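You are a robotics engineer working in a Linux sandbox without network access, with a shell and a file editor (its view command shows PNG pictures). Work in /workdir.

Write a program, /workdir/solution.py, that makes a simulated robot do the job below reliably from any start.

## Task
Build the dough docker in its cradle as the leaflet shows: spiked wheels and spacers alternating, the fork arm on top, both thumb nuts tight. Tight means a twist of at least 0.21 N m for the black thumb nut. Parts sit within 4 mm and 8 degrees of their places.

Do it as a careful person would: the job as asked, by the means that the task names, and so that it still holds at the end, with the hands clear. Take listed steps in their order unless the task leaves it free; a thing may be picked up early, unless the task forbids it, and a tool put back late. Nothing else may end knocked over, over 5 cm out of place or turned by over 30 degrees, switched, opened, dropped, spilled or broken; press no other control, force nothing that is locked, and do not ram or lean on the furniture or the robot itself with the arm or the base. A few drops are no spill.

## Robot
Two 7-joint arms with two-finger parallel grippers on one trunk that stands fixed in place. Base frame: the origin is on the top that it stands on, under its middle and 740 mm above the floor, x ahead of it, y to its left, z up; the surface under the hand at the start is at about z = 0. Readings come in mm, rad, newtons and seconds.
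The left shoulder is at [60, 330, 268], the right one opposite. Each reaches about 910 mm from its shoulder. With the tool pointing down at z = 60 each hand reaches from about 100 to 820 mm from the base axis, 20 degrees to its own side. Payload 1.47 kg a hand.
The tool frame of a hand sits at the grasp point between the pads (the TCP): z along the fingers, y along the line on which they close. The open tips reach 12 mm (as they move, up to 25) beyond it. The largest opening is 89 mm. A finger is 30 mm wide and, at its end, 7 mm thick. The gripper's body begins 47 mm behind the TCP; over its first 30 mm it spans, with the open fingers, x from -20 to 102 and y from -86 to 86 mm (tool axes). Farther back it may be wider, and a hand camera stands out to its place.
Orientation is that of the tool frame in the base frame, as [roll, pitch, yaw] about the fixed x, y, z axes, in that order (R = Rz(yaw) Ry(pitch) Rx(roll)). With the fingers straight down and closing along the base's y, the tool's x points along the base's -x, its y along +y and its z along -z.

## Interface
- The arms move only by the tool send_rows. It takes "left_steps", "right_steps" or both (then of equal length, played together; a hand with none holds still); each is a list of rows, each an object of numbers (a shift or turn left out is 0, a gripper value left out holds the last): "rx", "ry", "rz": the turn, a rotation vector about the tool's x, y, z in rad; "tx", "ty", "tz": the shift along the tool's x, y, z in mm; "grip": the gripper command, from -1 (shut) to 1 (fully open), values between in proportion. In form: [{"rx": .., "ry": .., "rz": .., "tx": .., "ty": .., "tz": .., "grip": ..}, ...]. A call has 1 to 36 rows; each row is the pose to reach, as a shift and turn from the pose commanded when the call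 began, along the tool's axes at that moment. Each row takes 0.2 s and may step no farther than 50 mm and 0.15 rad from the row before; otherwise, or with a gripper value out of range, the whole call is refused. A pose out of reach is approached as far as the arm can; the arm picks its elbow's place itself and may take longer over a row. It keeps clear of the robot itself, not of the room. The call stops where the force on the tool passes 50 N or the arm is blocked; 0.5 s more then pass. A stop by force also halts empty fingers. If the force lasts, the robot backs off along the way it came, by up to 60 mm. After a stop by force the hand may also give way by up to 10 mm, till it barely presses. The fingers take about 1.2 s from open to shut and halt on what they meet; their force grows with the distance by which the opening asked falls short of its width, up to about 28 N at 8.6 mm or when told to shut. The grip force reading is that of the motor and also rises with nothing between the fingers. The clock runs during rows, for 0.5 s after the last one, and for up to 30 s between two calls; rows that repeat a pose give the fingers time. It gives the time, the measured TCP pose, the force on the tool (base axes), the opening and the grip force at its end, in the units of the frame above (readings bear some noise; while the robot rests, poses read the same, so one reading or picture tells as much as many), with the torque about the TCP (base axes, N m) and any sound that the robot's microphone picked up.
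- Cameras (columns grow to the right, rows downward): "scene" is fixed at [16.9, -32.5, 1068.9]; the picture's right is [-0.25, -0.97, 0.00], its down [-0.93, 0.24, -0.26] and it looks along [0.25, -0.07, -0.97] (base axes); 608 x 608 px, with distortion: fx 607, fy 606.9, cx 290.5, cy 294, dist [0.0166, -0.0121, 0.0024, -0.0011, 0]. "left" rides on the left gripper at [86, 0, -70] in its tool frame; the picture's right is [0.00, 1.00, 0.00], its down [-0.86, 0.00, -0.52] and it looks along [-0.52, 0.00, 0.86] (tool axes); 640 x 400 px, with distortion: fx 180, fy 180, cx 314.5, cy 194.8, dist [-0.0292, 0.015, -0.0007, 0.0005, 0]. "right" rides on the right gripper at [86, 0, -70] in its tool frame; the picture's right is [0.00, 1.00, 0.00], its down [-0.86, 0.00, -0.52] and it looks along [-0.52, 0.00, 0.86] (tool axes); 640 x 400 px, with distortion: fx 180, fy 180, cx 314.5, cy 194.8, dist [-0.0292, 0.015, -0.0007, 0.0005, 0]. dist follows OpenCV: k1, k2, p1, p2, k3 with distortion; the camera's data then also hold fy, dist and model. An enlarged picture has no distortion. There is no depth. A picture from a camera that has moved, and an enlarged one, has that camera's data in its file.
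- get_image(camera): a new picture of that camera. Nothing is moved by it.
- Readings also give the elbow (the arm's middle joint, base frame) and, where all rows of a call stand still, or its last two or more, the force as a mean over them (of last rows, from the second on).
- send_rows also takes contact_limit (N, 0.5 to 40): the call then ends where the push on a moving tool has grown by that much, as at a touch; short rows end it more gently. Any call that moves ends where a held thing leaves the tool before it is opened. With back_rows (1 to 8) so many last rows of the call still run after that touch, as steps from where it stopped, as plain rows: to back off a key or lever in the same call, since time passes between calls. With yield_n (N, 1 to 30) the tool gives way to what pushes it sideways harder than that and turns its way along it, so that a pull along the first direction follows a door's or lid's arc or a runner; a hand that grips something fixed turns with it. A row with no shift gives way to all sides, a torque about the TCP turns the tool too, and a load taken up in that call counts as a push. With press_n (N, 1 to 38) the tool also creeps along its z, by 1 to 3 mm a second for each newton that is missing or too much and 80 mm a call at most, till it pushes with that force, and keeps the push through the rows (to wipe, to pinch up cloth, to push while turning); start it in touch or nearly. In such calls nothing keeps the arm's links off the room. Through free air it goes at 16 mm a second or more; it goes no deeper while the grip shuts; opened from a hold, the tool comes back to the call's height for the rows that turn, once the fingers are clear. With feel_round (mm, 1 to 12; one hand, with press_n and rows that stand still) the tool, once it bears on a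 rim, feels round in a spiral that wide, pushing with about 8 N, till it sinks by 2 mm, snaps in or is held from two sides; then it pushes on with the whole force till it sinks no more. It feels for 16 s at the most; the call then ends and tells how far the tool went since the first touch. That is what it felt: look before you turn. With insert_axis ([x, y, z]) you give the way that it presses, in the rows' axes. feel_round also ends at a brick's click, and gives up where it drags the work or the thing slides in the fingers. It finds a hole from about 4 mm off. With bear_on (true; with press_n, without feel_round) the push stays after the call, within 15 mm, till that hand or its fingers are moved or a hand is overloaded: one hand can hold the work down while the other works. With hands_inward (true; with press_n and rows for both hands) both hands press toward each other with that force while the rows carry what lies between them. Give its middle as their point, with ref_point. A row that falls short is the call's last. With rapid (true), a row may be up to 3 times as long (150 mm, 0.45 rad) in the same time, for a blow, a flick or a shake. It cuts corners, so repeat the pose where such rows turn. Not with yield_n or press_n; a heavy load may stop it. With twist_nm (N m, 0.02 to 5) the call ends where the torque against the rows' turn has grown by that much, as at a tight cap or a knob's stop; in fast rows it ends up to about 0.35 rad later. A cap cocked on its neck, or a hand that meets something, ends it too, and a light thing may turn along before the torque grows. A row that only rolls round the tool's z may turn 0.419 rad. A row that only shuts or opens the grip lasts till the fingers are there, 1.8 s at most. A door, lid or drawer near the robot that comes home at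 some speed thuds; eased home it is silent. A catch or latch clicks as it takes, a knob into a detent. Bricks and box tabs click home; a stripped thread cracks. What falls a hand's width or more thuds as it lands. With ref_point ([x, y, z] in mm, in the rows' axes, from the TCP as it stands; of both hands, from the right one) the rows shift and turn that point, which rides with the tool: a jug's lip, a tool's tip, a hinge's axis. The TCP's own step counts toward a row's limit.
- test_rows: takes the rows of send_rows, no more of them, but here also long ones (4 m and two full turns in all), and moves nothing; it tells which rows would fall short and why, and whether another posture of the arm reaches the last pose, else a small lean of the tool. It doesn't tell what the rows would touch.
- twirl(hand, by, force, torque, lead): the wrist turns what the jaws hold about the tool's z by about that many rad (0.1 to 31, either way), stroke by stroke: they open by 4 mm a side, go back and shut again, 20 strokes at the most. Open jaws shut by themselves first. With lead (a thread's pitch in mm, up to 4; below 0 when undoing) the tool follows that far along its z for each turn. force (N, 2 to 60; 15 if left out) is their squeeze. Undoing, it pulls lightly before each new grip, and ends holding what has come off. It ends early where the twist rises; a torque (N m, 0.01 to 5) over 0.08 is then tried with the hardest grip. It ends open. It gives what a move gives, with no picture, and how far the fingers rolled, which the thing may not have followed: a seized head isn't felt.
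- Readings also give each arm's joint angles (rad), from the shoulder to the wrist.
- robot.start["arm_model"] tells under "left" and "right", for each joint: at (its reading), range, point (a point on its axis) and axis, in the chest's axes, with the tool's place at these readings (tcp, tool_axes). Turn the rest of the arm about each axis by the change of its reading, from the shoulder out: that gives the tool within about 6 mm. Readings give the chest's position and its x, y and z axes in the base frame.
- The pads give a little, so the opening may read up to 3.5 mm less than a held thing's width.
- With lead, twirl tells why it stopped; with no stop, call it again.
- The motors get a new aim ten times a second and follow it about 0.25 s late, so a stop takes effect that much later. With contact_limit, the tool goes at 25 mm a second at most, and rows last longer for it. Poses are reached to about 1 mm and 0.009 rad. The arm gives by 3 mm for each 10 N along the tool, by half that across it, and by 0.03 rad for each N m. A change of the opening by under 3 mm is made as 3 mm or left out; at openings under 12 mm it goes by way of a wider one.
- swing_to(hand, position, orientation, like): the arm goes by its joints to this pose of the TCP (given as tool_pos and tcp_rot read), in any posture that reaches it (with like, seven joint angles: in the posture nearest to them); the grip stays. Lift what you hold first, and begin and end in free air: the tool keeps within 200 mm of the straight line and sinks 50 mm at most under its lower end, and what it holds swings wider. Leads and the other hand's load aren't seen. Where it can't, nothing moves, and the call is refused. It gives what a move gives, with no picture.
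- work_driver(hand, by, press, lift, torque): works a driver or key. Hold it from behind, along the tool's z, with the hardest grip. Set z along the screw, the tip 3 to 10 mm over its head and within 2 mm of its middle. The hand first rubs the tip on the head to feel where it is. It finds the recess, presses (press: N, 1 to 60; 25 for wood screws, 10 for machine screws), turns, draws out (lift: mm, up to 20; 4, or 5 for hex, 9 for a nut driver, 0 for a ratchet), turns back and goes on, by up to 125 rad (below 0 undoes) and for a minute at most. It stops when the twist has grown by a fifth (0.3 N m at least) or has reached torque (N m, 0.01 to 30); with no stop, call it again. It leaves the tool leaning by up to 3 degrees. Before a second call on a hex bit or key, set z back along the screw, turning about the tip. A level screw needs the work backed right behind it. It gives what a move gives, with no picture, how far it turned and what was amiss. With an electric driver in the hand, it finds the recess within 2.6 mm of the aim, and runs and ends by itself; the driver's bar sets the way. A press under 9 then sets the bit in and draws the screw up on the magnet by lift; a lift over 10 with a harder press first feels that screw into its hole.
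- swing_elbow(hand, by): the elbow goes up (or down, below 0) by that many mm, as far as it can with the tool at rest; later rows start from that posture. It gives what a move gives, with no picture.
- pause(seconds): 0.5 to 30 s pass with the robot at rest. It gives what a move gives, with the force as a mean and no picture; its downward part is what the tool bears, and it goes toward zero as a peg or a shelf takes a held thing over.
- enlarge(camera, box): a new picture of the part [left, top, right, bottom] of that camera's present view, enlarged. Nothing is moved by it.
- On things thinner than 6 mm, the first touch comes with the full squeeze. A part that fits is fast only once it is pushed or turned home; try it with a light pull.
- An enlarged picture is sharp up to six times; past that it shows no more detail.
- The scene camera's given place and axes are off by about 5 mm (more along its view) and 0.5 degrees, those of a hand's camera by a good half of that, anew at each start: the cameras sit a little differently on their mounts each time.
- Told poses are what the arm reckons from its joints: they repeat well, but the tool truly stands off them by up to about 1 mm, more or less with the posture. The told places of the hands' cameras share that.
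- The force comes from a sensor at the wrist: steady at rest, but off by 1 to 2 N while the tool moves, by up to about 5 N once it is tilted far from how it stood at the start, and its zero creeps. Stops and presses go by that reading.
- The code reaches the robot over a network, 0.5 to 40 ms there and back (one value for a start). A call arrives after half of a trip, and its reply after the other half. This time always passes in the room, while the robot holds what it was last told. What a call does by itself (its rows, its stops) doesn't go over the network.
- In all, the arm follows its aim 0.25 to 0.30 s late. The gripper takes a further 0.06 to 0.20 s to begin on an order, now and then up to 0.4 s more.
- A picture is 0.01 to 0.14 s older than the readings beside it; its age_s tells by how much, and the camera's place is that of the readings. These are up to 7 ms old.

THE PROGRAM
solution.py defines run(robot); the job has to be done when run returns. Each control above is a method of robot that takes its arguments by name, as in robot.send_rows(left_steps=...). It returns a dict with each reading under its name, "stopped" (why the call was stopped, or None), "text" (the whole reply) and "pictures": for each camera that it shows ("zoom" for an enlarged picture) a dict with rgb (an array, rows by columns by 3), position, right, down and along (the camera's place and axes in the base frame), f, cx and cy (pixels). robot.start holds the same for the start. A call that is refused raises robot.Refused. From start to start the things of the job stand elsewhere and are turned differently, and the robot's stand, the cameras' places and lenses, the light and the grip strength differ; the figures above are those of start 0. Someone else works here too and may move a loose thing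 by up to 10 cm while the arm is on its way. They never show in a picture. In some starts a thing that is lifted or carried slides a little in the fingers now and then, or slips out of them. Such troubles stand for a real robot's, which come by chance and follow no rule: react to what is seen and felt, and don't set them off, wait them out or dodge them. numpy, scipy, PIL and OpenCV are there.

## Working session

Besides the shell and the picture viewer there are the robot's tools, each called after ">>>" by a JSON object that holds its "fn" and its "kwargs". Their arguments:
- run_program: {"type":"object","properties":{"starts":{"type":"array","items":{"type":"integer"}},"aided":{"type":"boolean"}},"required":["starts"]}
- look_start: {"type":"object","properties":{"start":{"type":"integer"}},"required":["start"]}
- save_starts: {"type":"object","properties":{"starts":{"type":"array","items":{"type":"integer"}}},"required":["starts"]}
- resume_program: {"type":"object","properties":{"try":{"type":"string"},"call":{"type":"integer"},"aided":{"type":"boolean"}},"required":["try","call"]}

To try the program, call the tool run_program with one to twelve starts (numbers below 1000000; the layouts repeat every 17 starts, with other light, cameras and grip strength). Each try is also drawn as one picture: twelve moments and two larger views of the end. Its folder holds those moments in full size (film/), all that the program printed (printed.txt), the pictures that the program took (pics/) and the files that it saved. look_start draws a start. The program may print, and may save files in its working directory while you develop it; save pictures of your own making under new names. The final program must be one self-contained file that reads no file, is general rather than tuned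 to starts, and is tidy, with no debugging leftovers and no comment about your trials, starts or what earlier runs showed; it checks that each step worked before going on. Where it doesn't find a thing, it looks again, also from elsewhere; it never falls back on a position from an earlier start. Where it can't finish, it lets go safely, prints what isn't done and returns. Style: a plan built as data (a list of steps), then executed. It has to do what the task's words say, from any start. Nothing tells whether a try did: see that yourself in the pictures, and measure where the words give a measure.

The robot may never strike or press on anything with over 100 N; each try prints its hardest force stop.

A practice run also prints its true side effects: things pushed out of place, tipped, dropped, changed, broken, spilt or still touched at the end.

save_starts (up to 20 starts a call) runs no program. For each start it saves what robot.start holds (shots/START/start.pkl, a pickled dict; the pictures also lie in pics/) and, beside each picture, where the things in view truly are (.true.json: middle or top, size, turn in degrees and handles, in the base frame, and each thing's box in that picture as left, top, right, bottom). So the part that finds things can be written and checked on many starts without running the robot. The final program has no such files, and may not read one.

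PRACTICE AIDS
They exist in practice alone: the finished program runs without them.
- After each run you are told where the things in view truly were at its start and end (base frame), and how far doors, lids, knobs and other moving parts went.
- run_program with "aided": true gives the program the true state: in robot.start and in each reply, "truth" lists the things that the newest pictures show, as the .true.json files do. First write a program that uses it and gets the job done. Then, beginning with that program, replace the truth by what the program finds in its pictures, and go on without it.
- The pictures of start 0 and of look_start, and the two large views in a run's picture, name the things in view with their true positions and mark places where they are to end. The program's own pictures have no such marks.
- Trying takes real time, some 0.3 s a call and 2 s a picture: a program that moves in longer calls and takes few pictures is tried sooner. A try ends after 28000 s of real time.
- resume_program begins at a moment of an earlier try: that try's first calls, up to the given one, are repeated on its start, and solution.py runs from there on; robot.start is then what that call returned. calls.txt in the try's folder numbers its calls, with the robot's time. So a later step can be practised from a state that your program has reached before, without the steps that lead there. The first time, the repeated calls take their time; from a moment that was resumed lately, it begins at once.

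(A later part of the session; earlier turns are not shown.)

>>> {"fn": "run_program", "kwargs": {"starts": [153,154,155,156,157,158,159,160,161,162,163,164]}}

```text
start 153: the program ran to its end; ended at 3224 s after 1736 calls; force stops 0; side effects: docker wheel3 on the floor; picture: runs/044_start153/film.png
truly, at the start (base frame, mm): docker cradle middle [329.0, -205.0, 56.0], turned 37.0 degrees; docker frame middle [420.0, -465.0, 95.0], turned -90.0 degrees; spiked wheel middle [405.0, 20.0, 31.0], turned -90.0 degrees; spacer middle [300.0, -370.0, 19.0], turned -90.0 degrees; spiked wheel middle [405.0, 108.0, 31.0], turned -90.0 degrees; spacer middle [272.0, -408.0, 19.0], turned 89.0 degrees; spiked wheel middle [405.0, 196.0, 31.0], turned -90.0 degrees; spacer middle [287.0, -549.0, 19.0], turned 31.0 degrees; spiked wheel middle [315.0, 20.0, 31.0], turned -90.0 degrees; spacer middle [213.0, -510.0, 19.0], turned -136.0 degrees; spiked wheel middle [315.0, 108.0, 31.0], turned -90.0 degrees; spacer middle [138.0, -402.0, 12.0], turned 156.0 degrees; spiked wheel middle [315.0, 196.0, 31.0], turned -90.0 degrees; spiked wheel middle [225.0, 20.0, 31.0], turned -90.0 degrees; fork arm middle [361.0, -460.0, 29.0], turned -90.0 degrees; black thumb nut middle [171.0, 242.0, 23.0], turned 172.0 degrees
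truly, at the end (base frame, mm): docker cradle middle [329.0, -205.0, 56.0], turned 37.0 degrees; docker frame middle [345.0, -194.0, 100.0], turned 37.0 degrees; spiked wheel middle [277.0, -246.0, 39.0], turned -141.0 degrees; spacer middle [277.0, -246.0, 48.0], turned -111.0 degrees; spiked wheel middle [277.0, -245.0, 95.0], turned -147.0 degrees; spacer middle [277.0, -245.0, 105.0], turned 113.0 degrees; spiked wheel middle [277.0, -246.0, 133.0], turned -144.0 degrees; spiked wheel middle [-1734.0, 279.0, -735.0], turned -140.0 degrees; spiked wheel middle [277.0, -245.0, 77.0], turned -150.0 degrees; spacer middle [277.0, -246.0, 142.0], turned -174.0 degrees; spiked wheel middle [277.0, -245.0, 114.0], turned -173.0 degrees; spiked wheel middle [276.0, -245.0, 58.0], turned -170.0 degrees; fork arm middle [361.0, -460.0, 29.0], turned -90.0 degrees; black thumb nut middle [171.0, 242.0, 23.0], turned 172.0 degrees; black thumb nut middle [215.0, 107.0, 23.0], turned -66.0 degrees; checked napkin middle [298.0, 502.0, 21.0], its own corners [[406.0, 560.0, 1.0], [346.0, 423.0, 1.0], [324.0, 463.0, 29.0], [163.0, 610.0, 1.0]], 27% lying open
Trouble with the spiked wheel 1 on the axle: the spiked wheel slipped out of the fingers.
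Trouble with the spiked wheel 7 on the axle: the spiked wheel is not to be seen.
Trouble with the spiked wheel 7 on the axle: the spiked wheel is not to be seen.
Trouble with the spiked wheel 7 on the axle: the spiked wheel is not to be seen.
Trouble with the spiked wheel 7 on the axle: the spiked wheel is not to be seen.
Trouble with the spiked wheel 7 on the axle: the spiked wheel is not to be seen.
Trouble with the spiked wheel 7 on the axle: the spiked wheel is not to be seen.
Trouble with the spiked wheel 7 on the axle: the spiked wheel is not to be seen.
Trouble with the spiked wheel 7 on the axle: the spiked wheel is not to be seen.
Trouble with the spiked wheel 7 on the axle: the spiked wheel is not to be seen.
Trouble with the spiked wheel 7 on the axle: the spiked wheel is not to be seen.
Trouble with the spiked wheel 7 on the axle: the spiked wheel is not to be seen.
Trouble with the spiked wheel 7 on the axle: the spiked wheel is not to be seen.
Not done: spiked wheel 7 on the axle; fork arm on the studs; thumb nut tight on the axle; thumb nut tight on the post.

start 154: the program ran to its end; ended at 1681 s after 619 calls; force stops 0; side effects: none; picture: runs/044_start154/film.png
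truly, at the start (base frame, mm): docker cradle middle [482.0, -241.0, 54.0], turned 176.0 degrees; docker frame middle [470.0, -465.0, 95.0], turned -90.0 degrees; spiked wheel middle [455.0, 20.0, 31.0], turned -90.0 degrees; spacer middle [324.0, -375.0, 19.0], turned -18.0 degrees; spiked wheel middle [455.0, 108.0, 31.0], turned -90.0 degrees; spacer middle [350.0, -432.0, 19.0], turned -90.0 degrees; spiked wheel middle [455.0, 196.0, 31.0], turned -90.0 degrees; spacer middle [380.0, -589.0, 19.0], turned 57.0 degrees; spiked wheel middle [365.0, 20.0, 31.0], turned -90.0 degrees; spacer middle [258.0, -556.0, 19.0], turned -68.0 degrees; spiked wheel middle [365.0, 108.0, 31.0], turned -90.0 degrees; spacer middle [180.0, -331.0, 5.0], turned 135.0 degrees; spiked wheel middle [365.0, 196.0, 31.0], turned -90.0 degrees; spacer middle [201.0, -474.0, 19.0], turned -96.0 degrees; spiked wheel middle [275.0, 20.0, 31.0], turned -90.0 degrees; fork arm middle [411.0, -460.0, 29.0], turned -90.0 degrees
truly, at the end (base frame, mm): docker cradle middle [482.0, -241.0, 54.0], turned 176.0 degrees; docker frame middle [463.0, -240.0, 99.0], turned 177.0 degrees; spiked wheel middle [546.0, -245.0, 36.0], turned -3.0 degrees; spiked wheel middle [548.0, -244.0, 93.0], turned -16.0 degrees; spiked wheel middle [548.0, -244.0, 130.0], turned -3.0 degrees; spiked wheel middle [547.0, -245.0, 55.0], turned -3.0 degrees; spiked wheel middle [547.0, -245.0, 112.0], turned -2.0 degrees; spacer middle [548.0, -245.0, 121.0], turned -107.0 degrees; spiked wheel middle [549.0, -244.0, 149.0], turned -2.0 degrees; spacer middle [549.0, -244.0, 140.0], turned 67.0 degrees; spiked wheel middle [547.0, -245.0, 74.0], turned -3.0 degrees; fork arm middle [519.0, -243.0, 161.0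], turned 176.0 degrees; black thumb nut middle [549.0, -245.0, 172.0], turned -151.0 degrees; black thumb nut middle [489.0, -241.0, 173.0], turned 154.0 degrees; checked napkin middle [348.0, 502.0, 21.0], its own corners [[456.0, 561.0, 1.0], [396.0, 423.0, 1.0], [374.0, 463.0, 29.0], [213.0, 610.0, 1.0]], 27% lying open; frame rack middle [443.0, -452.0, 46.0], turned -90.0 degrees
Trouble with the spacer 1 on the axle: the spacer is no longer where it was.
The dough docker is built.

start 155: the program ran to its end; ended at 1783 s after 679 calls; force stops 0; side effects: none; picture: runs/044_start155/film.png
truly, at the start (base frame, mm): docker cradle middle [338.0, -102.0, 56.0], turned -113.0 degrees; docker frame middle [470.0, -365.0, 95.0], turned -90.0 degrees; spiked wheel middle [455.0, 120.0, 31.0], turned -90.0 degrees; spacer middle [488.0, -24.0, 19.0], turned 39.0 degrees; spiked wheel middle [455.0, 208.0, 31.0], turned -90.0 degrees; spacer middle [347.0, -434.0, 19.0], turned 180.0 degrees; spiked wheel middle [455.0, 296.0, 31.0], turned -90.0 degrees; spacer middle [325.0, -323.0, 19.0], turned -31.0 degrees; spiked wheel middle [365.0, 120.0, 31.0], turned -90.0 degrees; spacer middle [222.0, -339.0, 19.0], turned 160.0 degrees; spiked wheel middle [365.0, 208.0, 31.0], turned -90.0 degrees; spacer middle [247.0, -456.0, 19.0], turned -166.0 degrees; spiked wheel middle [365.0, 296.0, 31.0], turned -90.0 degrees; spacer middle [276.0, -290.0, 19.0], turned 78.0 degrees; spiked wheel middle [275.0, 120.0, 31.0], turned -90.0 degrees; fork arm middle [411.0, -360.0, 29.0], turned -90.0 degrees
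truly, at the end (base frame, mm): docker cradle middle [338.0, -102.0, 56.0], turned -113.0 degrees; docker frame middle [330.0, -120.0, 100.0], turned -113.0 degrees; spiked wheel middle [362.0, -41.0, 77.0], turned 159.0 degrees; spacer middle [362.0, -41.0, 48.0], turned -82.0 degrees; spiked wheel middle [362.0, -41.0, 114.0], turned 159.0 degrees; spiked wheel middle [362.0, -41.0, 152.0], turned -141.0 degrees; spacer middle [362.0, -41.0, 67.0], turned -99.0 degrees; spiked wheel middle [362.0, -42.0, 39.0], turned 160.0 degrees; spacer middle [362.0, -41.0, 124.0], turned 95.0 degrees; spiked wheel middle [362.0, -42.0, 95.0], turned 132.0 degrees; spacer middle [362.0, -41.0, 142.0], turned 159.0 degrees; spiked wheel middle [362.0, -41.0, 133.0], turned -141.0 degrees; spacer middle [362.0, -41.0, 105.0], turned -3.0 degrees; spiked wheel middle [362.0, -41.0, 58.0], turned 128.0 degrees; fork arm middle [351.0, -69.0, 163.0], turned -113.0 degrees; black thumb nut middle [362.0, -42.0, 175.0], turned 111.0 degrees
The dough docker is built.

start 156: the program ran to its end; ended at 1502 s after 681 calls; force stops 0; side effects: none; picture: runs/044_start156/film.png
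truly, at the start (base frame, mm): docker cradle middle [342.0, -207.0, 56.0], turned 45.0 degrees; docker frame middle [470.0, -515.0, 95.0], turned -90.0 degrees; spiked wheel middle [455.0, -30.0, 31.0], turned -90.0 degrees; spacer middle [504.0, -341.0, 19.0], turned -174.0 degrees; spiked wheel middle [455.0, 58.0, 31.0], turned -90.0 degrees; spacer middle [350.0, -482.0, 19.0], turned -90.0 degrees; spiked wheel middle [455.0, 146.0, 31.0], turned -90.0 degrees; spacer middle [352.0, -621.0, 19.0], turned 113.0 degrees; spiked wheel middle [365.0, -30.0, 31.0], turned -90.0 degrees; spacer middle [221.0, -454.0, 19.0], turned 148.0 degrees; spiked wheel middle [365.0, 58.0, 31.0], turned -90.0 degrees; spacer middle [221.0, -596.0, 19.0], turned 103.0 degrees; spiked wheel middle [365.0, 146.0, 31.0], turned -90.0 degrees; spacer middle [275.0, -435.0, 19.0], turned -165.0 degrees; spiked wheel middle [275.0, -30.0, 31.0], turned -90.0 degrees; fork arm middle [411.0, -510.0, 29.0], turned -90.0 degrees
truly, at the end (base frame, mm): docker cradle middle [342.0, -207.0, 56.0], turned 45.0 degrees; docker frame middle [355.0, -193.0, 100.0], turned 46.0 degrees; spiked wheel middle [297.0, -254.0, 77.0], turned -135.0 degrees; spacer middle [297.0, -253.0, 48.0], turned -167.0 degrees; spiked wheel middle [296.0, -253.0, 114.0], turned -133.0 degrees; spacer middle [296.0, -254.0, 86.0], turned -76.0 degrees; spiked wheel middle [296.0, -254.0, 152.0], turned -133.0 degrees; spiked wheel middle [296.0, -254.0, 39.0], turned -134.0 degrees; spacer middle [296.0, -254.0, 142.0], turned -148.0 degrees; spiked wheel middle [296.0, -254.0, 95.0], turned -134.0 degrees; spiked wheel middle [296.0, -254.0, 133.0], turned -133.0 degrees; spacer middle [297.0, -254.0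, 67.0], turned -135.0 degrees; spiked wheel middle [297.0, -253.0, 58.0], turned -137.0 degrees; fork arm middle [317.0, -233.0, 163.0], turned 46.0 degrees; black thumb nut middle [296.0, -254.0, 175.0], turned 113.0 degrees; black thumb nut middle [338.0, -211.0, 175.0], turned 167.0 degrees
Trouble with the spacer 3 on the axle: the spacer is no longer where it was.
The dough docker is built.

start 157: the program ran to its end; ended at 1623 s after 613 calls; force stops 0; side effects: none; picture: runs/044_start157/film.png
truly, at the start (base frame, mm): docker cradle middle [340.0, -153.0, 56.0], turned -54.0 degrees; docker frame middle [420.0, -465.0, 95.0], turned -90.0 degrees; spiked wheel middle [405.0, 20.0, 31.0], turned -90.0 degrees; spacer middle [284.0, -371.0, 19.0], turned -112.0 degrees; spiked wheel middle [405.0, 108.0, 31.0], turned -90.0 degrees; spacer middle [303.0, -574.0, 19.0], turned 8.0 degrees; spiked wheel middle [405.0, 196.0, 31.0], turned -90.0 degrees; spacer middle [300.0, -494.0, 19.0], turned -90.0 degrees; spiked wheel middle [315.0, 20.0, 31.0], turned -90.0 degrees; spacer middle [196.0, -406.0, 19.0], turned -137.0 degrees; spiked wheel middle [315.0, 108.0, 31.0], turned -90.0 degrees; spacer middle [156.0, -528.0, 19.0], turned -121.0 degrees; spiked wheel middle [315.0, 196.0, 31.0], turned -90.0 degrees; spacer middle [229.0, -547.0, 19.0], turned 8.0 degrees; spiked wheel middle [225.0, 20.0, 31.0], turned -90.0 degrees; fork arm middle [361.0, -460.0, 29.0], turned -90.0 degrees
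truly, at the end (base frame, mm): docker cradle middle [340.0, -153.0, 56.0], turned -54.0 degrees; docker frame middle [351.0, -169.0, 100.0], turned -53.0 degrees; spiked wheel middle [300.0, -101.0, 58.0], turned -139.0 degrees; spacer middle [301.0, -101.0, 105.0], turned -90.0 degrees; spiked wheel middle [301.0, -101.0, 114.0], turned -143.0 degrees; spiked wheel middle [301.0, -101.0, 152.0], turned -143.0 degrees; spiked wheel middle [301.0, -101.0, 39.0], turned -145.0 degrees; spiked wheel middle [301.0, -101.0, 95.0], turned -166.0 degrees; spiked wheel middle [300.0, -100.0, 133.0], turned -174.0 degrees; spiked wheel middle [300.0, -101.0, 77.0], turned -173.0 degrees; fork arm middle [318.0, -124.0, 163.0], turned -53.0 degrees; black thumb nut middle [300.0, -101.0, 175.0], turned -78.0 degrees; black thumb nut middle [336.0, -149.0, 175.0], turned -131.0 degrees; checked napkin middle [298.0, 502.0, 21.0], its own corners [[406.0, 561.0, 1.0], [346.0, 423.0, 1.0], [324.0, 463.0, 29.0], [163.0, 610.0, 1.0]], 27% lying open; frame rack middle [393.0, -452.0, 46.0], turned -90.0 degrees
The dough docker is built.

start 158: the program ran to its end; ended at 870 s after 279 calls; force stops 0; side effects: none; picture: runs/044_start158/film.png
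truly, at the start (base frame, mm): docker cradle middle [327.0, -173.0, 56.0], turned 101.0 degrees; docker frame middle [420.0, -465.0, 95.0], turned -90.0 degrees; spiked wheel middle [405.0, 20.0, 31.0], turned -90.0 degrees; spacer middle [460.0, -301.0, 19.0], turned -34.0 degrees; spiked wheel middle [405.0, 108.0, 31.0], turned -90.0 degrees; spacer middle [300.0, -432.0, 19.0], turned -90.0 degrees; spiked wheel middle [405.0, 196.0, 31.0], turned -90.0 degrees; spacer middle [297.0, -534.0, 19.0], turned -170.0 degrees; spiked wheel middle [315.0, 20.0, 31.0], turned -90.0 degrees; spacer middle [230.0, -505.0, 19.0], turned 81.0 degrees; spiked wheel middle [315.0, 108.0, 31.0], turned -90.0 degrees; spacer middle [147.0, -434.0, 19.0], turned -122.0 degrees; spiked wheel middle [315.0, 196.0, 31.0], turned -90.0 degrees; spacer middle [234.0, -573.0, 19.0], turned -26.0 degrees; spiked wheel middle [225.0, 20.0, 31.0], turned -90.0 degrees; fork arm middle [361.0, -460.0, 29.0], turned -90.0 degrees
truly, at the end (base frame, mm): docker cradle middle [327.0, -173.0, 56.0], turned 101.0 degrees; docker frame middle [221.0, -117.0, 30.0], turned 101.0 degrees; spiked wheel middle [405.0, 20.0, 31.0], turned -90.0 degrees; spacer middle [460.0, -301.0, 19.0], turned -34.0 degrees; spiked wheel middle [405.0, 108.0, 31.0], turned -90.0 degrees; spacer middle [300.0, -432.0, 19.0], turned -90.0 degrees; spiked wheel middle [405.0, 196.0, 31.0], turned -90.0 degrees; spacer middle [297.0, -534.0, 19.0], turned -170.0 degrees; spiked wheel middle [315.0, 20.0, 31.0], turned -90.0 degrees; spacer middle [230.0, -505.0, 19.0], turned 81.0 degrees; spiked wheel middle [315.0, 108.0, 31.0], turned -90.0 degrees; spacer middle [147.0, -434.0, 19.0], turned -122.0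 degrees; spiked wheel middle [315.0, 196.0, 31.0], turned -90.0 degrees; spacer middle [234.0, -573.0, 19.0], turned -26.0 degrees; spiked wheel middle [225.0, 20.0, 31.0], turned -90.0 degrees; fork arm middle [361.0, -460.0, 29.0], turned -90.0 degrees
Trouble with the frame in the cradle: the frame slipped out of the fingers.
Trouble with the frame in the cradle: neither hand can get hold of the frame.
Trouble with the frame in the cradle: neither hand can get hold of the frame.
Trouble with the frame in the cradle: neither hand can get hold of the frame.
Trouble with the frame in the cradle: neither hand can get hold of the frame.
Trouble with the frame in the cradle: neither hand can get hold of the frame.
Trouble with the frame in the cradle: neither hand can get hold of the frame.
Trouble with the frame in the cradle: neither hand can get hold of the frame.
Trouble with the frame in the cradle: neither hand can get hold of the frame.
Trouble with the frame in the cradle: neither hand can get hold of the frame.
Trouble with the frame in the cradle: neither hand can get hold of the frame.
Trouble with the frame in the cradle: neither hand can get hold of the frame.
Not done: frame in the cradle; spiked wheel 1 on the axle; spacer 1 on the axle; spiked wheel 2 on the axle; spacer 2 on the axle; spiked wheel 3 on the axle; spacer 3 on the axle; spiked wheel 4 on the axle; spacer 4 on the axle; spiked wheel 5 on the axle; spacer 5 on the axle; spiked wheel 6 on the axle; spacer 6 on the axle; spiked wheel 7 on the axle; fork arm on the studs; thumb nut tight on the axle; thumb nut tight on the post.

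start 159: the program ran to its end; ended at 1521 s after 565 calls; force stops 0; side effects: none; picture: runs/044_start159/film.png
truly, at the start (base frame, mm): docker cradle middle [352.0, -287.0, 56.0], turned 77.0 degrees; docker frame middle [420.0, -565.0, 95.0], turned -90.0 degrees; spiked wheel middle [405.0, -80.0, 31.0], turned -90.0 degrees; spacer middle [464.0, -414.0, 19.0], turned -42.0 degrees; spiked wheel middle [405.0, 8.0, 31.0], turned -90.0 degrees; spacer middle [291.0, -642.0, 19.0], turned 127.0 degrees; spiked wheel middle [405.0, 96.0, 31.0], turned -90.0 degrees; spacer middle [279.0, -536.0, 19.0], turned -77.0 degrees; spiked wheel middle [315.0, -80.0, 31.0], turned -90.0 degrees; spacer middle [164.0, -495.0, 19.0], turned -153.0 degrees; spiked wheel middle [315.0, 8.0, 31.0], turned -90.0 degrees; spacer middle [192.0, -424.0, 19.0], turned 158.0 degrees; spiked wheel middle [315.0, 96.0, 31.0], turned -90.0 degrees; spacer middle [257.0, -490.0, 19.0], turned 118.0 degrees; spiked wheel middle [225.0, -80.0, 31.0], turned -90.0 degrees; fork arm middle [361.0, -560.0, 29.0], turned -90.0 degrees
truly, at the end (base frame, mm): docker cradle middle [352.0, -287.0, 56.0], turned 77.0 degrees; docker frame middle [356.0, -266.0, 100.0], turned 78.0 degrees; spiked wheel middle [338.0, -349.0, 58.0], turned -102.0 degrees; spacer middle [338.0, -350.0, 48.0], turned 9.0 degrees; spiked wheel middle [338.0, -349.0, 114.0], turned -99.0 degrees; spacer middle [339.0, -349.0, 105.0], turned -134.0 degrees; spiked wheel middle [339.0, -349.0, 152.0], turned -101.0 degrees; spacer middle [338.0, -350.0, 86.0], turned 1.0 degrees; spiked wheel middle [338.0, -350.0, 39.0], turned -102.0 degrees; spacer middle [339.0, -349.0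, 142.0], turned -59.0 degrees; spiked wheel middle [339.0, -350.0, 95.0], turned -101.0 degrees; spacer middle [339.0, -350.0, 124.0], turned -122.0 degrees; spiked wheel middle [339.0, -350.0, 133.0], turned -101.0 degrees; spacer middle [338.0, -349.0, 67.0], turned -158.0 degrees; spiked wheel middle [339.0, -349.0, 77.0], turned -101.0 degrees; fork arm middle [345.0, -321.0, 163.0], turned 78.0 degrees
The dough docker is built.

start 160: the program ran to its end; ended at 5030 s after 1592 calls; force stops 0; side effects: none; picture: runs/044_start160/film.png
truly, at the start (base frame, mm): docker cradle middle [419.0, -220.0, 56.0], turned 19.0 degrees; docker frame middle [470.0, -465.0, 95.0], turned -90.0 degrees; spiked wheel middle [455.0, 20.0, 31.0], turned -90.0 degrees; spacer middle [350.0, -370.0, 19.0], turned -90.0 degrees; spiked wheel middle [455.0, 108.0, 31.0], turned -90.0 degrees; spacer middle [350.0, -432.0, 19.0], turned -90.0 degrees; spiked wheel middle [455.0, 196.0, 31.0], turned -90.0 degrees; spacer middle [339.0, -546.0, 19.0], turned 26.0 degrees; spiked wheel middle [365.0, 20.0, 31.0], turned -90.0 degrees; spacer middle [239.0, -537.0, 19.0], turned 44.0 degrees; spiked wheel middle [365.0, 108.0, 31.0], turned -90.0 degrees; spacer middle [290.0, -470.0, 19.0], turned -148.0 degrees; spiked wheel middle [365.0, 196.0, 31.0], turned -90.0 degrees; spacer middle [217.0, -478.0, 19.0], turned -166.0 degrees; spiked wheel middle [275.0, 20.0, 31.0], turned -90.0 degrees; fork arm middle [411.0, -460.0, 29.0], turned -90.0 degrees
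truly, at the end (base frame, mm): docker cradle middle [419.0, -220.0, 56.0], turned 19.0 degrees; docker frame middle [439.0, -213.0, 100.0], turned 20.0 degrees; spiked wheel middle [359.0, -243.0, 39.0], turned -159.0 degrees; spacer middle [359.0, -243.0, 48.0], turned -99.0 degrees; spiked wheel middle [359.0, -243.0, 95.0], turned -159.0 degrees; spiked wheel middle [359.0, -243.0, 133.0], turned -159.0 degrees; spiked wheel middle [359.0, -243.0, 58.0], turned -159.0 degrees; spiked wheel middle [359.0, -243.0, 114.0], turned -159.0 degrees; spiked wheel middle [359.0, -242.0, 152.0], turned 170.0 degrees; spacer middle [359.0, -242.0, 142.0], turned -160.0 degrees; spiked wheel middle [359.0, -242.0, 77.0], turned -159.0 degrees; fork arm middle [387.0, -232.0, 163.0], turned -160.0 degrees; black thumb nut middle [415.0, -222.0, 175.0], turned 85.0 degrees; black thumb nut middle [359.0, -242.0, 175.0], turned 144.0 degrees; checked napkin middle [348.0, 502.0, 21.0], its own corners [[456.0, 561.0, 1.0], [396.0, 423.0, 1.0], [374.0, 463.0, 29.0], [213.0, 610.0, 1.0]], 27% lying open; frame rack middle [443.0, -452.0, 46.0], turned -90.0 degrees
Trouble with the fork arm on the studs: the fork arm slipped out of the fingers.
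Trouble with the fork arm on the studs: the fork arm will not lie so that it can be taken.
Trouble with the fork arm on the studs: the fork arm will not lie so that it can be taken.
Trouble with the fork arm on the studs: the fork arm will not lie so that it can be taken.
Trouble with the fork arm on the studs: the fork arm will not lie so that it can be taken.
Trouble with the fork arm on the studs: the fork arm will not lie so that it can be taken.
Trouble with the fork arm on the studs: the fork arm will not lie so that it can be taken.
Trouble with the fork arm on the studs: the fork arm will not lie so that it can be taken.
Trouble with the fork arm on the studs: the fork arm will not lie so that it can be taken.
Trouble with the fork arm on the studs: the fork arm will not lie so that it can be taken.
Trouble with the fork arm on the studs: the fork arm will not lie so that it can be taken.
Trouble with the thumb nut tight on the post: the thumb nut is no longer where it was.
Trouble with the thumb nut tight on the post: the thumb nut is no longer where it was.
Trouble with the thumb nut tight on the post: the thumb nut is no longer where it was.
Trouble with the thumb nut tight on the post: the thumb nut is no longer where it was.
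Trouble with the thumb nut tight on the post: the thumb nut is no longer where it was.
Trouble with the thumb nut tight on the post: the thumb nut is no longer where it was.
Trouble with the thumb nut tight on the post: the thumb nut is no longer where it was.
Trouble with the thumb nut tight on the post: the thumb nut is no longer where it was.
The dough docker is built.

start 161: the program ran to its end; ended at 1568 s after 621 calls; force stops 0; side effects: none; picture: runs/044_start161/film.png
truly, at the start (base frame, mm): docker cradle middle [305.0, -185.0, 56.0], turned -90.0 degrees; docker frame middle [420.0, -465.0, 95.0], turned -90.0 degrees; spiked wheel middle [405.0, 20.0, 31.0], turned -90.0 degrees; spacer middle [411.0, -139.0, 19.0], turned 94.0 degrees; spiked wheel middle [405.0, 108.0, 31.0], turned -90.0 degrees; spacer middle [300.0, -432.0, 19.0], turned -90.0 degrees; spiked wheel middle [405.0, 196.0, 31.0], turned -90.0 degrees; spacer middle [300.0, -494.0, 19.0], turned -90.0 degrees; spiked wheel middle [315.0, 20.0, 31.0], turned -90.0 degrees; spacer middle [180.0, -544.0, 19.0], turned -135.0 degrees; spiked wheel middle [315.0, 108.0, 31.0], turned -90.0 degrees; spacer middle [157.0, -402.0, 19.0], turned -154.0 degrees; spiked wheel middle [315.0, 196.0, 31.0], turned -90.0 degrees; spacer middle [250.0, -587.0, 19.0], turned -178.0 degrees; spiked wheel middle [225.0, 20.0, 31.0], turned -90.0 degrees; fork arm middle [361.0, -460.0, 29.0], turned -90.0 degrees
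truly, at the end (base frame, mm): docker cradle middle [305.0, -185.0, 56.0], turned -90.0 degrees; docker frame middle [305.0, -205.0, 100.0], turned -90.0 degrees; spiked wheel middle [304.0, -120.0, 77.0], turned -178.0 degrees; spacer middle [304.0, -120.0, 48.0], turned 23.0 degrees; spiked wheel middle [304.0, -120.0, 114.0], turned -178.0 degrees; spiked wheel middle [304.0, -120.0, 152.0], turned -178.0 degrees; spiked wheel middle [304.0, -120.0, 39.0], turned -179.0 degrees; spiked wheel middle [304.0, -121.0, 95.0], turned -179.0 degrees; spacer middle [304.0, -120.0, 142.0], turned -153.0 degrees; spiked wheel middle [304.0, -120.0, 133.0], turned 152.0 degrees; spacer middle [304.0, -120.0, 124.0], turned -162.0 degrees; spiked wheel middle [304.0, -120.0, 58.0], turned 151.0 degrees; fork arm middle [305.0, -150.0, 163.0], turned -89.0 degrees; black thumb nut middle [305.0, -180.0, 175.0], turned 169.0 degrees; black thumb nut middle [304.0, -120.0, 175.0], turned 56.0 degrees; checked napkin middle [298.0, 502.0, 21.0], its own corners [[406.0, 560.0, 1.0], [346.0, 423.0, 1.0], [324.0, 463.0, 29.0], [163.0, 610.0, 1.0]], 27% lying open
Trouble with the spacer 1 on the axle: the fingers shut to 0 mm, which is not the spacer.
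The dough docker is built.

start 162: the program ran to its end; ended at 1756 s after 689 calls; force stops 0; side effects: none; picture: runs/044_start162/film.png
truly, at the start (base frame, mm): docker cradle middle [286.0, -9.0, 56.0], turned 2.0 degrees; docker frame middle [420.0, -365.0, 95.0], turned -90.0 degrees; spiked wheel middle [405.0, 120.0, 31.0], turned -90.0 degrees; spacer middle [423.0, -138.0, 19.0], turned 60.0 degrees; spiked wheel middle [405.0, 208.0, 31.0], turned -90.0 degrees; spacer middle [275.0, -348.0, 19.0], turned 163.0 degrees; spiked wheel middle [405.0, 296.0, 31.0], turned -90.0 degrees; spacer middle [293.0, -402.0, 19.0], turned -4.0 degrees; spiked wheel middle [315.0, 120.0, 31.0], turned -90.0 degrees; spacer middle [156.0, -285.0, 19.0], turned 139.0 degrees; spiked wheel middle [315.0, 208.0, 31.0], turned -90.0 degrees; spacer middle [195.0, -336.0, 19.0], turned -113.0 degrees; spiked wheel middle [315.0, 296.0, 31.0], turned -90.0 degrees; spacer middle [257.0, -473.0, 19.0], turned 4.0 degrees; spiked wheel middle [225.0, 120.0, 31.0], turned -90.0 degrees; fork arm middle [361.0, -360.0, 29.0], turned -90.0 degrees
truly, at the end (base frame, mm): docker cradle middle [286.0, -8.0, 56.0], turned 2.0 degrees; docker frame middle [305.0, -7.0, 100.0], turned 3.0 degrees; spiked wheel middle [220.0, -12.0, 77.0], turned -86.0 degrees; spacer middle [220.0, -12.0, 48.0], turned 77.0 degrees; spiked wheel middle [221.0, -12.0, 114.0], turned -85.0 degrees; spacer middle [221.0, -12.0, 124.0], turned -145.0 degrees; spiked wheel middle [220.0, -12.0, 152.0], turned -115.0 degrees; spiked wheel middle [220.0, -11.0, 39.0], turned -109.0 degrees; spacer middle [221.0, -12.0, 105.0], turned 174.0 degrees; spiked wheel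 middle [220.0, -12.0, 95.0], turned -116.0 degrees; spacer middle [220.0, -12.0, 142.0], turned -25.0 degrees; spiked wheel middle [220.0, -12.0, 133.0], turned -85.0 degrees; spiked wheel middle [220.0, -12.0, 58.0], turned -116.0 degrees; fork arm middle [250.0, -10.0, 163.0], turned 3.0 degrees; black thumb nut middle [220.0, -12.0, 175.0], turned 120.0 degrees; black thumb nut middle [280.0, -9.0, 175.0], turned -89.0 degrees
Trouble with the spacer 4 on the axle: the spacer is no longer where it was.
Trouble with the spacer 6 on the axle: the spacer slipped out of the fingers.
The dough docker is built.

start 163: the program ran to its end; ended at 1702 s after 656 calls; force stops 0; side effects: none; picture: runs/044_start163/film.png
truly, at the start (base frame, mm): docker cradle middle [351.0, -125.0, 56.0], turned 133.0 degrees; docker frame middle [470.0, -415.0, 95.0], turned -90.0 degrees; spiked wheel middle [455.0, 70.0, 31.0], turned -90.0 degrees; spacer middle [350.0, -320.0, 19.0], turned -90.0 degrees; spiked wheel middle [455.0, 158.0, 31.0], turned -90.0 degrees; spacer middle [355.0, -411.0, 19.0], turned 151.0 degrees; spiked wheel middle [455.0, 246.0, 31.0], turned -90.0 degrees; spacer middle [353.0, -495.0, 19.0], turned -111.0 degrees; spiked wheel middle [365.0, 70.0, 31.0], turned -90.0 degrees; spacer middle [257.0, -384.0, 19.0], turned -113.0 degrees; spiked wheel middle [365.0, 158.0, 31.0], turned -90.0 degrees; spacer middle [182.0, -339.0, 12.0], turned -97.0 degrees; spiked wheel middle [365.0, 246.0, 31.0], turned -90.0 degrees; spacer middle [274.0, -477.0, 19.0], turned -24.0 degrees; spiked wheel middle [275.0, 70.0, 31.0], turned -90.0 degrees; fork arm middle [411.0, -410.0, 29.0], turned -90.0 degrees
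truly, at the end (base frame, mm): docker cradle middle [351.0, -125.0, 56.0], turned 133.0 degrees; docker frame middle [337.0, -111.0, 100.0], turned 133.0 degrees; spiked wheel middle [396.0, -173.0, 77.0], turned -46.0 degrees; spacer middle [396.0, -172.0, 48.0], turned -1.0 degrees; spiked wheel middle [396.0, -172.0, 114.0], turned -46.0 degrees; spacer middle [396.0, -173.0, 67.0], turned -117.0 degrees; spiked wheel middle [396.0, -173.0, 152.0], turned 164.0 degrees; spiked wheel middle [396.0, -173.0, 39.0], turned -46.0 degrees; spiked wheel middle [396.0, -173.0, 95.0], turned -42.0 degrees; spiked wheel middle [396.0, -172.0, 133.0], turned -76.0 degrees; spiked wheel middle [396.0, -172.0, 58.0], turned -75.0 degrees; fork arm middle [376.0, -152.0, 163.0], turned 133.0 degrees; black thumb nut middle [396.0, -173.0, 175.0], turned -132.0 degrees; black thumb nut middle [355.0, -129.0, 175.0], turned -103.0 degrees; checked napkin middle [348.0, 552.0, 21.0], its own corners [[456.0, 610.0, 1.0], [396.0, 473.0, 1.0], [374.0, 513.0, 29.0], [213.0, 660.0, 1.0]], 27% lying open; frame rack middle [443.0, -403.0, 46.0], turned -90.0 degrees
Trouble with the spacer 2 on the axle: the spacer is no longer where it was.
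Trouble with the spiked wheel 7 on the axle: the spiked wheel slipped out of the fingers.
Trouble with the fork arm on the studs: the fork arm slipped out of the fingers.
The dough docker is built.

start 164: the program ran to its end; ended at 2056 s after 796 calls; force stops 0; side effects: none; picture: runs/044_start164/film.png
truly, at the start (base frame, mm): docker cradle middle [330.0, -84.0, 56.0], turned 9.0 degrees; docker frame middle [420.0, -365.0, 95.0], turned -90.0 degrees; spiked wheel middle [405.0, 120.0, 31.0], turned -90.0 degrees; spacer middle [415.0, -206.0, 19.0], turned -163.0 degrees; spiked wheel middle [405.0, 208.0, 31.0], turned -90.0 degrees; spacer middle [303.0, -410.0, 19.0], turned 140.0 degrees; spiked wheel middle [405.0, 296.0, 31.0], turned -90.0 degrees; spacer middle [288.0, -487.0, 19.0], turned 44.0 degrees; spiked wheel middle [315.0, 120.0, 31.0], turned -90.0 degrees; spacer middle [170.0, -274.0, 19.0], turned 104.0 degrees; spiked wheel middle [315.0, 208.0, 31.0], turned -90.0 degrees; spacer middle [188.0, -387.0, 19.0], turned 134.0 degrees; spiked wheel middle [315.0, 296.0, 31.0], turned -90.0 degrees; spacer middle [230.0, -464.0, 19.0], turned -115.0 degrees; spiked wheel middle [225.0, 120.0, 31.0], turned -90.0 degrees; fork arm middle [361.0, -360.0, 29.0], turned -90.0 degrees
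truly, at the end (base frame, mm): docker cradle middle [331.0, -84.0, 56.0], turned 9.0 degrees; docker frame middle [350.0, -81.0, 100.0], turned 9.0 degrees; spiked wheel middle [267.0, -95.0, 58.0], turned -81.0 degrees; spacer middle [266.0, -95.0, 48.0], turned -149.0 degrees; spiked wheel middle [266.0, -94.0, 114.0], turned -80.0 degrees; spacer middle [266.0, -94.0, 67.0], turned -147.0 degrees; spiked wheel middle [267.0, -95.0, 152.0], turned -109.0 degrees; spacer middle [266.0, -95.0, 86.0], turned 133.0 degrees; spiked wheel middle [267.0, -95.0, 39.0], turned -81.0 degrees; spacer middle [267.0, -95.0, 105.0], turned 131.0 degrees; spiked wheel middle [267.0, -95.0, 95.0], turned -109.0 degrees; spacer middle [267.0, -95.0, 124.0], turned -140.0 degrees; spiked wheel middle [266.0, -94.0, 133.0], turned -80.0 degrees; spacer middle [266.0, -95.0, 142.0], turned -16.0 degrees; spiked wheel middle [267.0, -94.0, 77.0], turned -111.0 degrees; fork arm middle [296.0, -90.0, 163.0], turned 9.0 degrees
Trouble with the frame in the cradle: the frame slipped out of the fingers.
Trouble with the frame in the cradle: the cradle is no longer where it was.
Trouble with the frame in the cradle: the frame slipped out of the fingers.
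The dough docker is built.
```

```bash
cd /workdir; grep -c leant runs/044*/trace.txt | tr '\n' ' '; echo; for f in runs/03[268]*/trace.txt runs/04[14]*/trace.txt; do grep -B4 "slipped out" $f | grep -v "^--" | grep "left the tool\|w 0\.[0-9] \|w [12]\.[0-9] " | sed "s|^|${f:5:12} |" | cut -c1-200; done
```

```text
runs/044_start153/trace.txt:0 runs/044_start154/trace.txt:0 runs/044_start155/trace.txt:0 runs/044_start156/trace.txt:0 runs/044_start157/trace.txt:0 runs/044_start158/trace.txt:0 runs/044_start159/trace.txt:0 runs/044_start160/trace.txt:0 runs/044_start161/trace.txt:0 runs/044_start162/trace.txt:0 runs/044_start163/trace.txt:0 runs/044_start164/trace.txt:0 
032_start56/ #129 346s send_ r  [320.8, -139.6, 258.1] F [-0.3, 0.3, 0.4] M [0.0, -0.05, 0.02] w 0.0 8.8 heard: thud stopped in row 4 (right hand): the held thing left the tool; the commanded pose is 
032_start63/ #260 585s swing r  [327.4, -524.9, 265.4] F [0.6, 2.6, 0.0] M [-0.3, 0.07, -0.02] w 0.0 23.0 heard: thud stopped (right hand): the held thing left the tool; the commanded pose is now the 
032_start64/ #517 1085s send_ r  [243.0, 153.5, 166.1] F [0.3, 0.0, -0.1] M [0.01, 0.03, -0.02] w 0.0 14.7 stopped in row 5 (right hand): the held thing left the tool; the commanded pose is now the me
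032_start64/ #543 1121s swing r  [413.3, -103.0, 268.3] F [4.7, -7.0, 0.1] M [0.63, 0.44, -0.04] w 0.0 20.8 heard: thud stopped (right hand): the held thing left the tool; the commanded pose is now th
036_start111 #670 1585s swing l  [237.7, -53.3, 266.5] F [-0.1, -0.2, 1.5] M [-0.01, 0.02, -0.04] w 0.0 21.2 heard: thud stopped (left hand): the held thing left the tool; the commanded pose is now th
036_start118 #155 380s send_ r  [319.9, -254.0, 249.6] F [-0.2, -0.4, -0.4] M [0.08, -0.05, -0.01] w 38.3 1.3 heard: thud stopped in row 4 (right hand): the held thing left the tool; the commanded pos
036_start118 #156 382s swing r  [354.9, -369.8, 251.9] F [-0.3, -0.7, -0.1] M [0.13, -0.06, -0.01] w 0.0 19.1
038_start125 #487 1015s send_ r  [361.0, -561.1, 253.5] F [0.2, -1.7, 0.1] M [0.25, 0.03, 0.0] w 0.0 10.3 heard: thud stopped in row 8 (right hand): the held thing left the tool; the commanded pose is
041_start146 #139 339s send_ r {'contact_limit': 7.0} [469.8, -427.9, 133.3] F [-0.3, 1.0, 2.4] M [0.13, -0.19, -0.08] w 0.0 9.2 stopped in row 3 (right hand): the held thing left the tool; the comman
041_start147 #340 698s send_ r {'contact_limit': 7.0} [305.0, -208.6, 184.0] F [0.1, 0.3, 1.0] M [0.0, -0.04, 0.0] w 0.0 14.8 stopped in row 8 (right hand): the held thing left the tool; the commanded
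044_start153 #158 408s swing r  [221.3, -246.0, 280.4] F [0.4, -0.4, 0.2] M [0.06, 0.03, 0.01] w 21.2 1.2 heard: thud stopped (right hand): the held thing left the tool; the commanded pose is now the 
044_start158 #127 338s swing r  [286.2, -95.4, 254.4] F [-0.2, 0.7, 0.5] M [-0.04, -0.01, -0.01] w 0.0 22.2 heard: thud stopped (right hand): the held thing left the tool; the commanded pose is now th
044_start160 #459 970s swing r  [333.0, -298.9, 253.5] F [0.9, -0.4, 0.7] M [0.06, 0.15, 0.01] w 0.0 20.4 heard: thud stopped (right hand): the held thing left the tool; the commanded pose is now the 
044_start162 #473 1014s send_ r {'contact_limit': 7.0} [196.2, -336.3, 69.8] F [0.2, -0.5, -0.3] M [0.06, 0.03, -0.04] w 0.0 11.6 stopped in row 3 (right hand): the held thing left the tool; the comma
044_start163 #493 1064s swing l  [505.3, 21.4, 267.1] F [-2.0, -2.7, -0.4] M [0.3, -0.14, 0.04] w 21.6 2.0 heard: thud stopped (left hand): the held thing left the tool; the commanded pose is now the 
044_start163 #532 1142s send_ r  [410.2, -410.7, 253.4] F [0.3, -0.1, -0.7] M [0.02, 0.06, 0.01] w 0.0 22.6 heard: thud stopped in row 8 (right hand): the held thing left the tool; the commanded pose 
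044_start164 #138 383s swing r  [433.2, -39.3, 256.3] F [-0.2, 1.3, -1.4] M [-0.15, 0.11, 0.07] w 0.0 16.0 stopped (right hand): the held thing left the tool; the commanded pose is now the measured on
044_start164 #234 620s swing r  [273.7, -36.8, 265.0] F [-0.1, -0.2, -1.3] M [0.17, 0.01, -0.02] w 0.0 17.0 heard: thud stopped (right hand): the held thing left the tool; the commanded pose is now th
```

```bash
cd /workdir && grep -n -B12 -A8 "slipped out" runs/044_start153/trace.txt | cut -c1-260
```

```text
195-#150 enlarge right 
196-follow spiked wheel 0.74 [314.42  19.58  30.98] by [-0.3   0.45 -0.02] [-0.07  0.01  0.08]
197-#151 395s send_ r {'contact_limit': 7.0} [314.2, 19.5, 92.5] F [-0.1, 0.1, 0.6] M [-0.01, -0.01, 0.01] w 75.2 0.0
198-#152 enlarge right 
199-follow spiked wheel 0.77 [313.94  19.78  31.13] by [-0.48  0.2   0.16] [-0.18  0.08 -0.19]
200-#153 397s send_ r {'contact_limit': 7.0} [314.0, 19.5, 73.3] F [0.4, 0.3, 0.6] M [-0.03, 0.05, 0.01] w 75.2 0.1
201-#154 400s send_ r {'contact_limit': 5.0} [313.9, 19.5, 47.4] F [0.0, 0.1, 0.5] M [0.0, 0.01, 0.01] w 75.2 0.1
202-#155 402s send_ r  [313.9, 19.6, 47.9] F [-0.1, 0.1, 0.6] M [0.01, -0.02, 0.02] w 54.8 26.8
203-#156 403s send_ r {'contact_limit': 7.0} [314.2, 19.6, 73.3] F [0.3, 0.2, 0.5] M [-0.01, 0.04, 0.02] w 54.8 26.1
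204-#157 405s send_ r  [313.9, 19.0, 249.9] F [0.1, -0.2, 0.2] M [0.04, 0.02, 0.02] w 54.8 25.8
205-#158 408s swing r  [221.3, -246.0, 280.4] F [0.4, -0.4, 0.2] M [0.06, 0.03, 0.01] w 21.2 1.2 heard: thud stopped (right hand): the held thing left the tool; the commanded pose is now the measured one
206-#159 410s send_ r  [221.5, -245.3, 279.9] F [-0.1, 0.2, 0.5] M [-0.02, -0.01, 0.02] w 66.8 0.0 heard: thud, thud
207:>> Trouble with the spiked wheel 1 on the axle: the spiked wheel slipped out of the fingers.
208-#160 412s swing r  [242.0, -233.3, 289.9] F [0.2, 0.1, 0.3] M [-0.01, 0.04, 0.02] w 66.8 0.0
209-#161 enlarge right 
210-hints spiked wheel True []
211-hints spiked wheel False []
212-#162 415s swing r  [213.8, -535.7, 290.0] F [-0.1, 0.1, 0.3] M [0.0, -0.02, 0.01] w 66.8 0.0
213-#163 enlarge right 
214-#164 417s swing r  [413.3, -535.7, 289.8] F [-0.3, 0.1, 0.4] M [0.01, -0.03, 0.02] w 66.8 0.1
215-#165 enlarge right 
```

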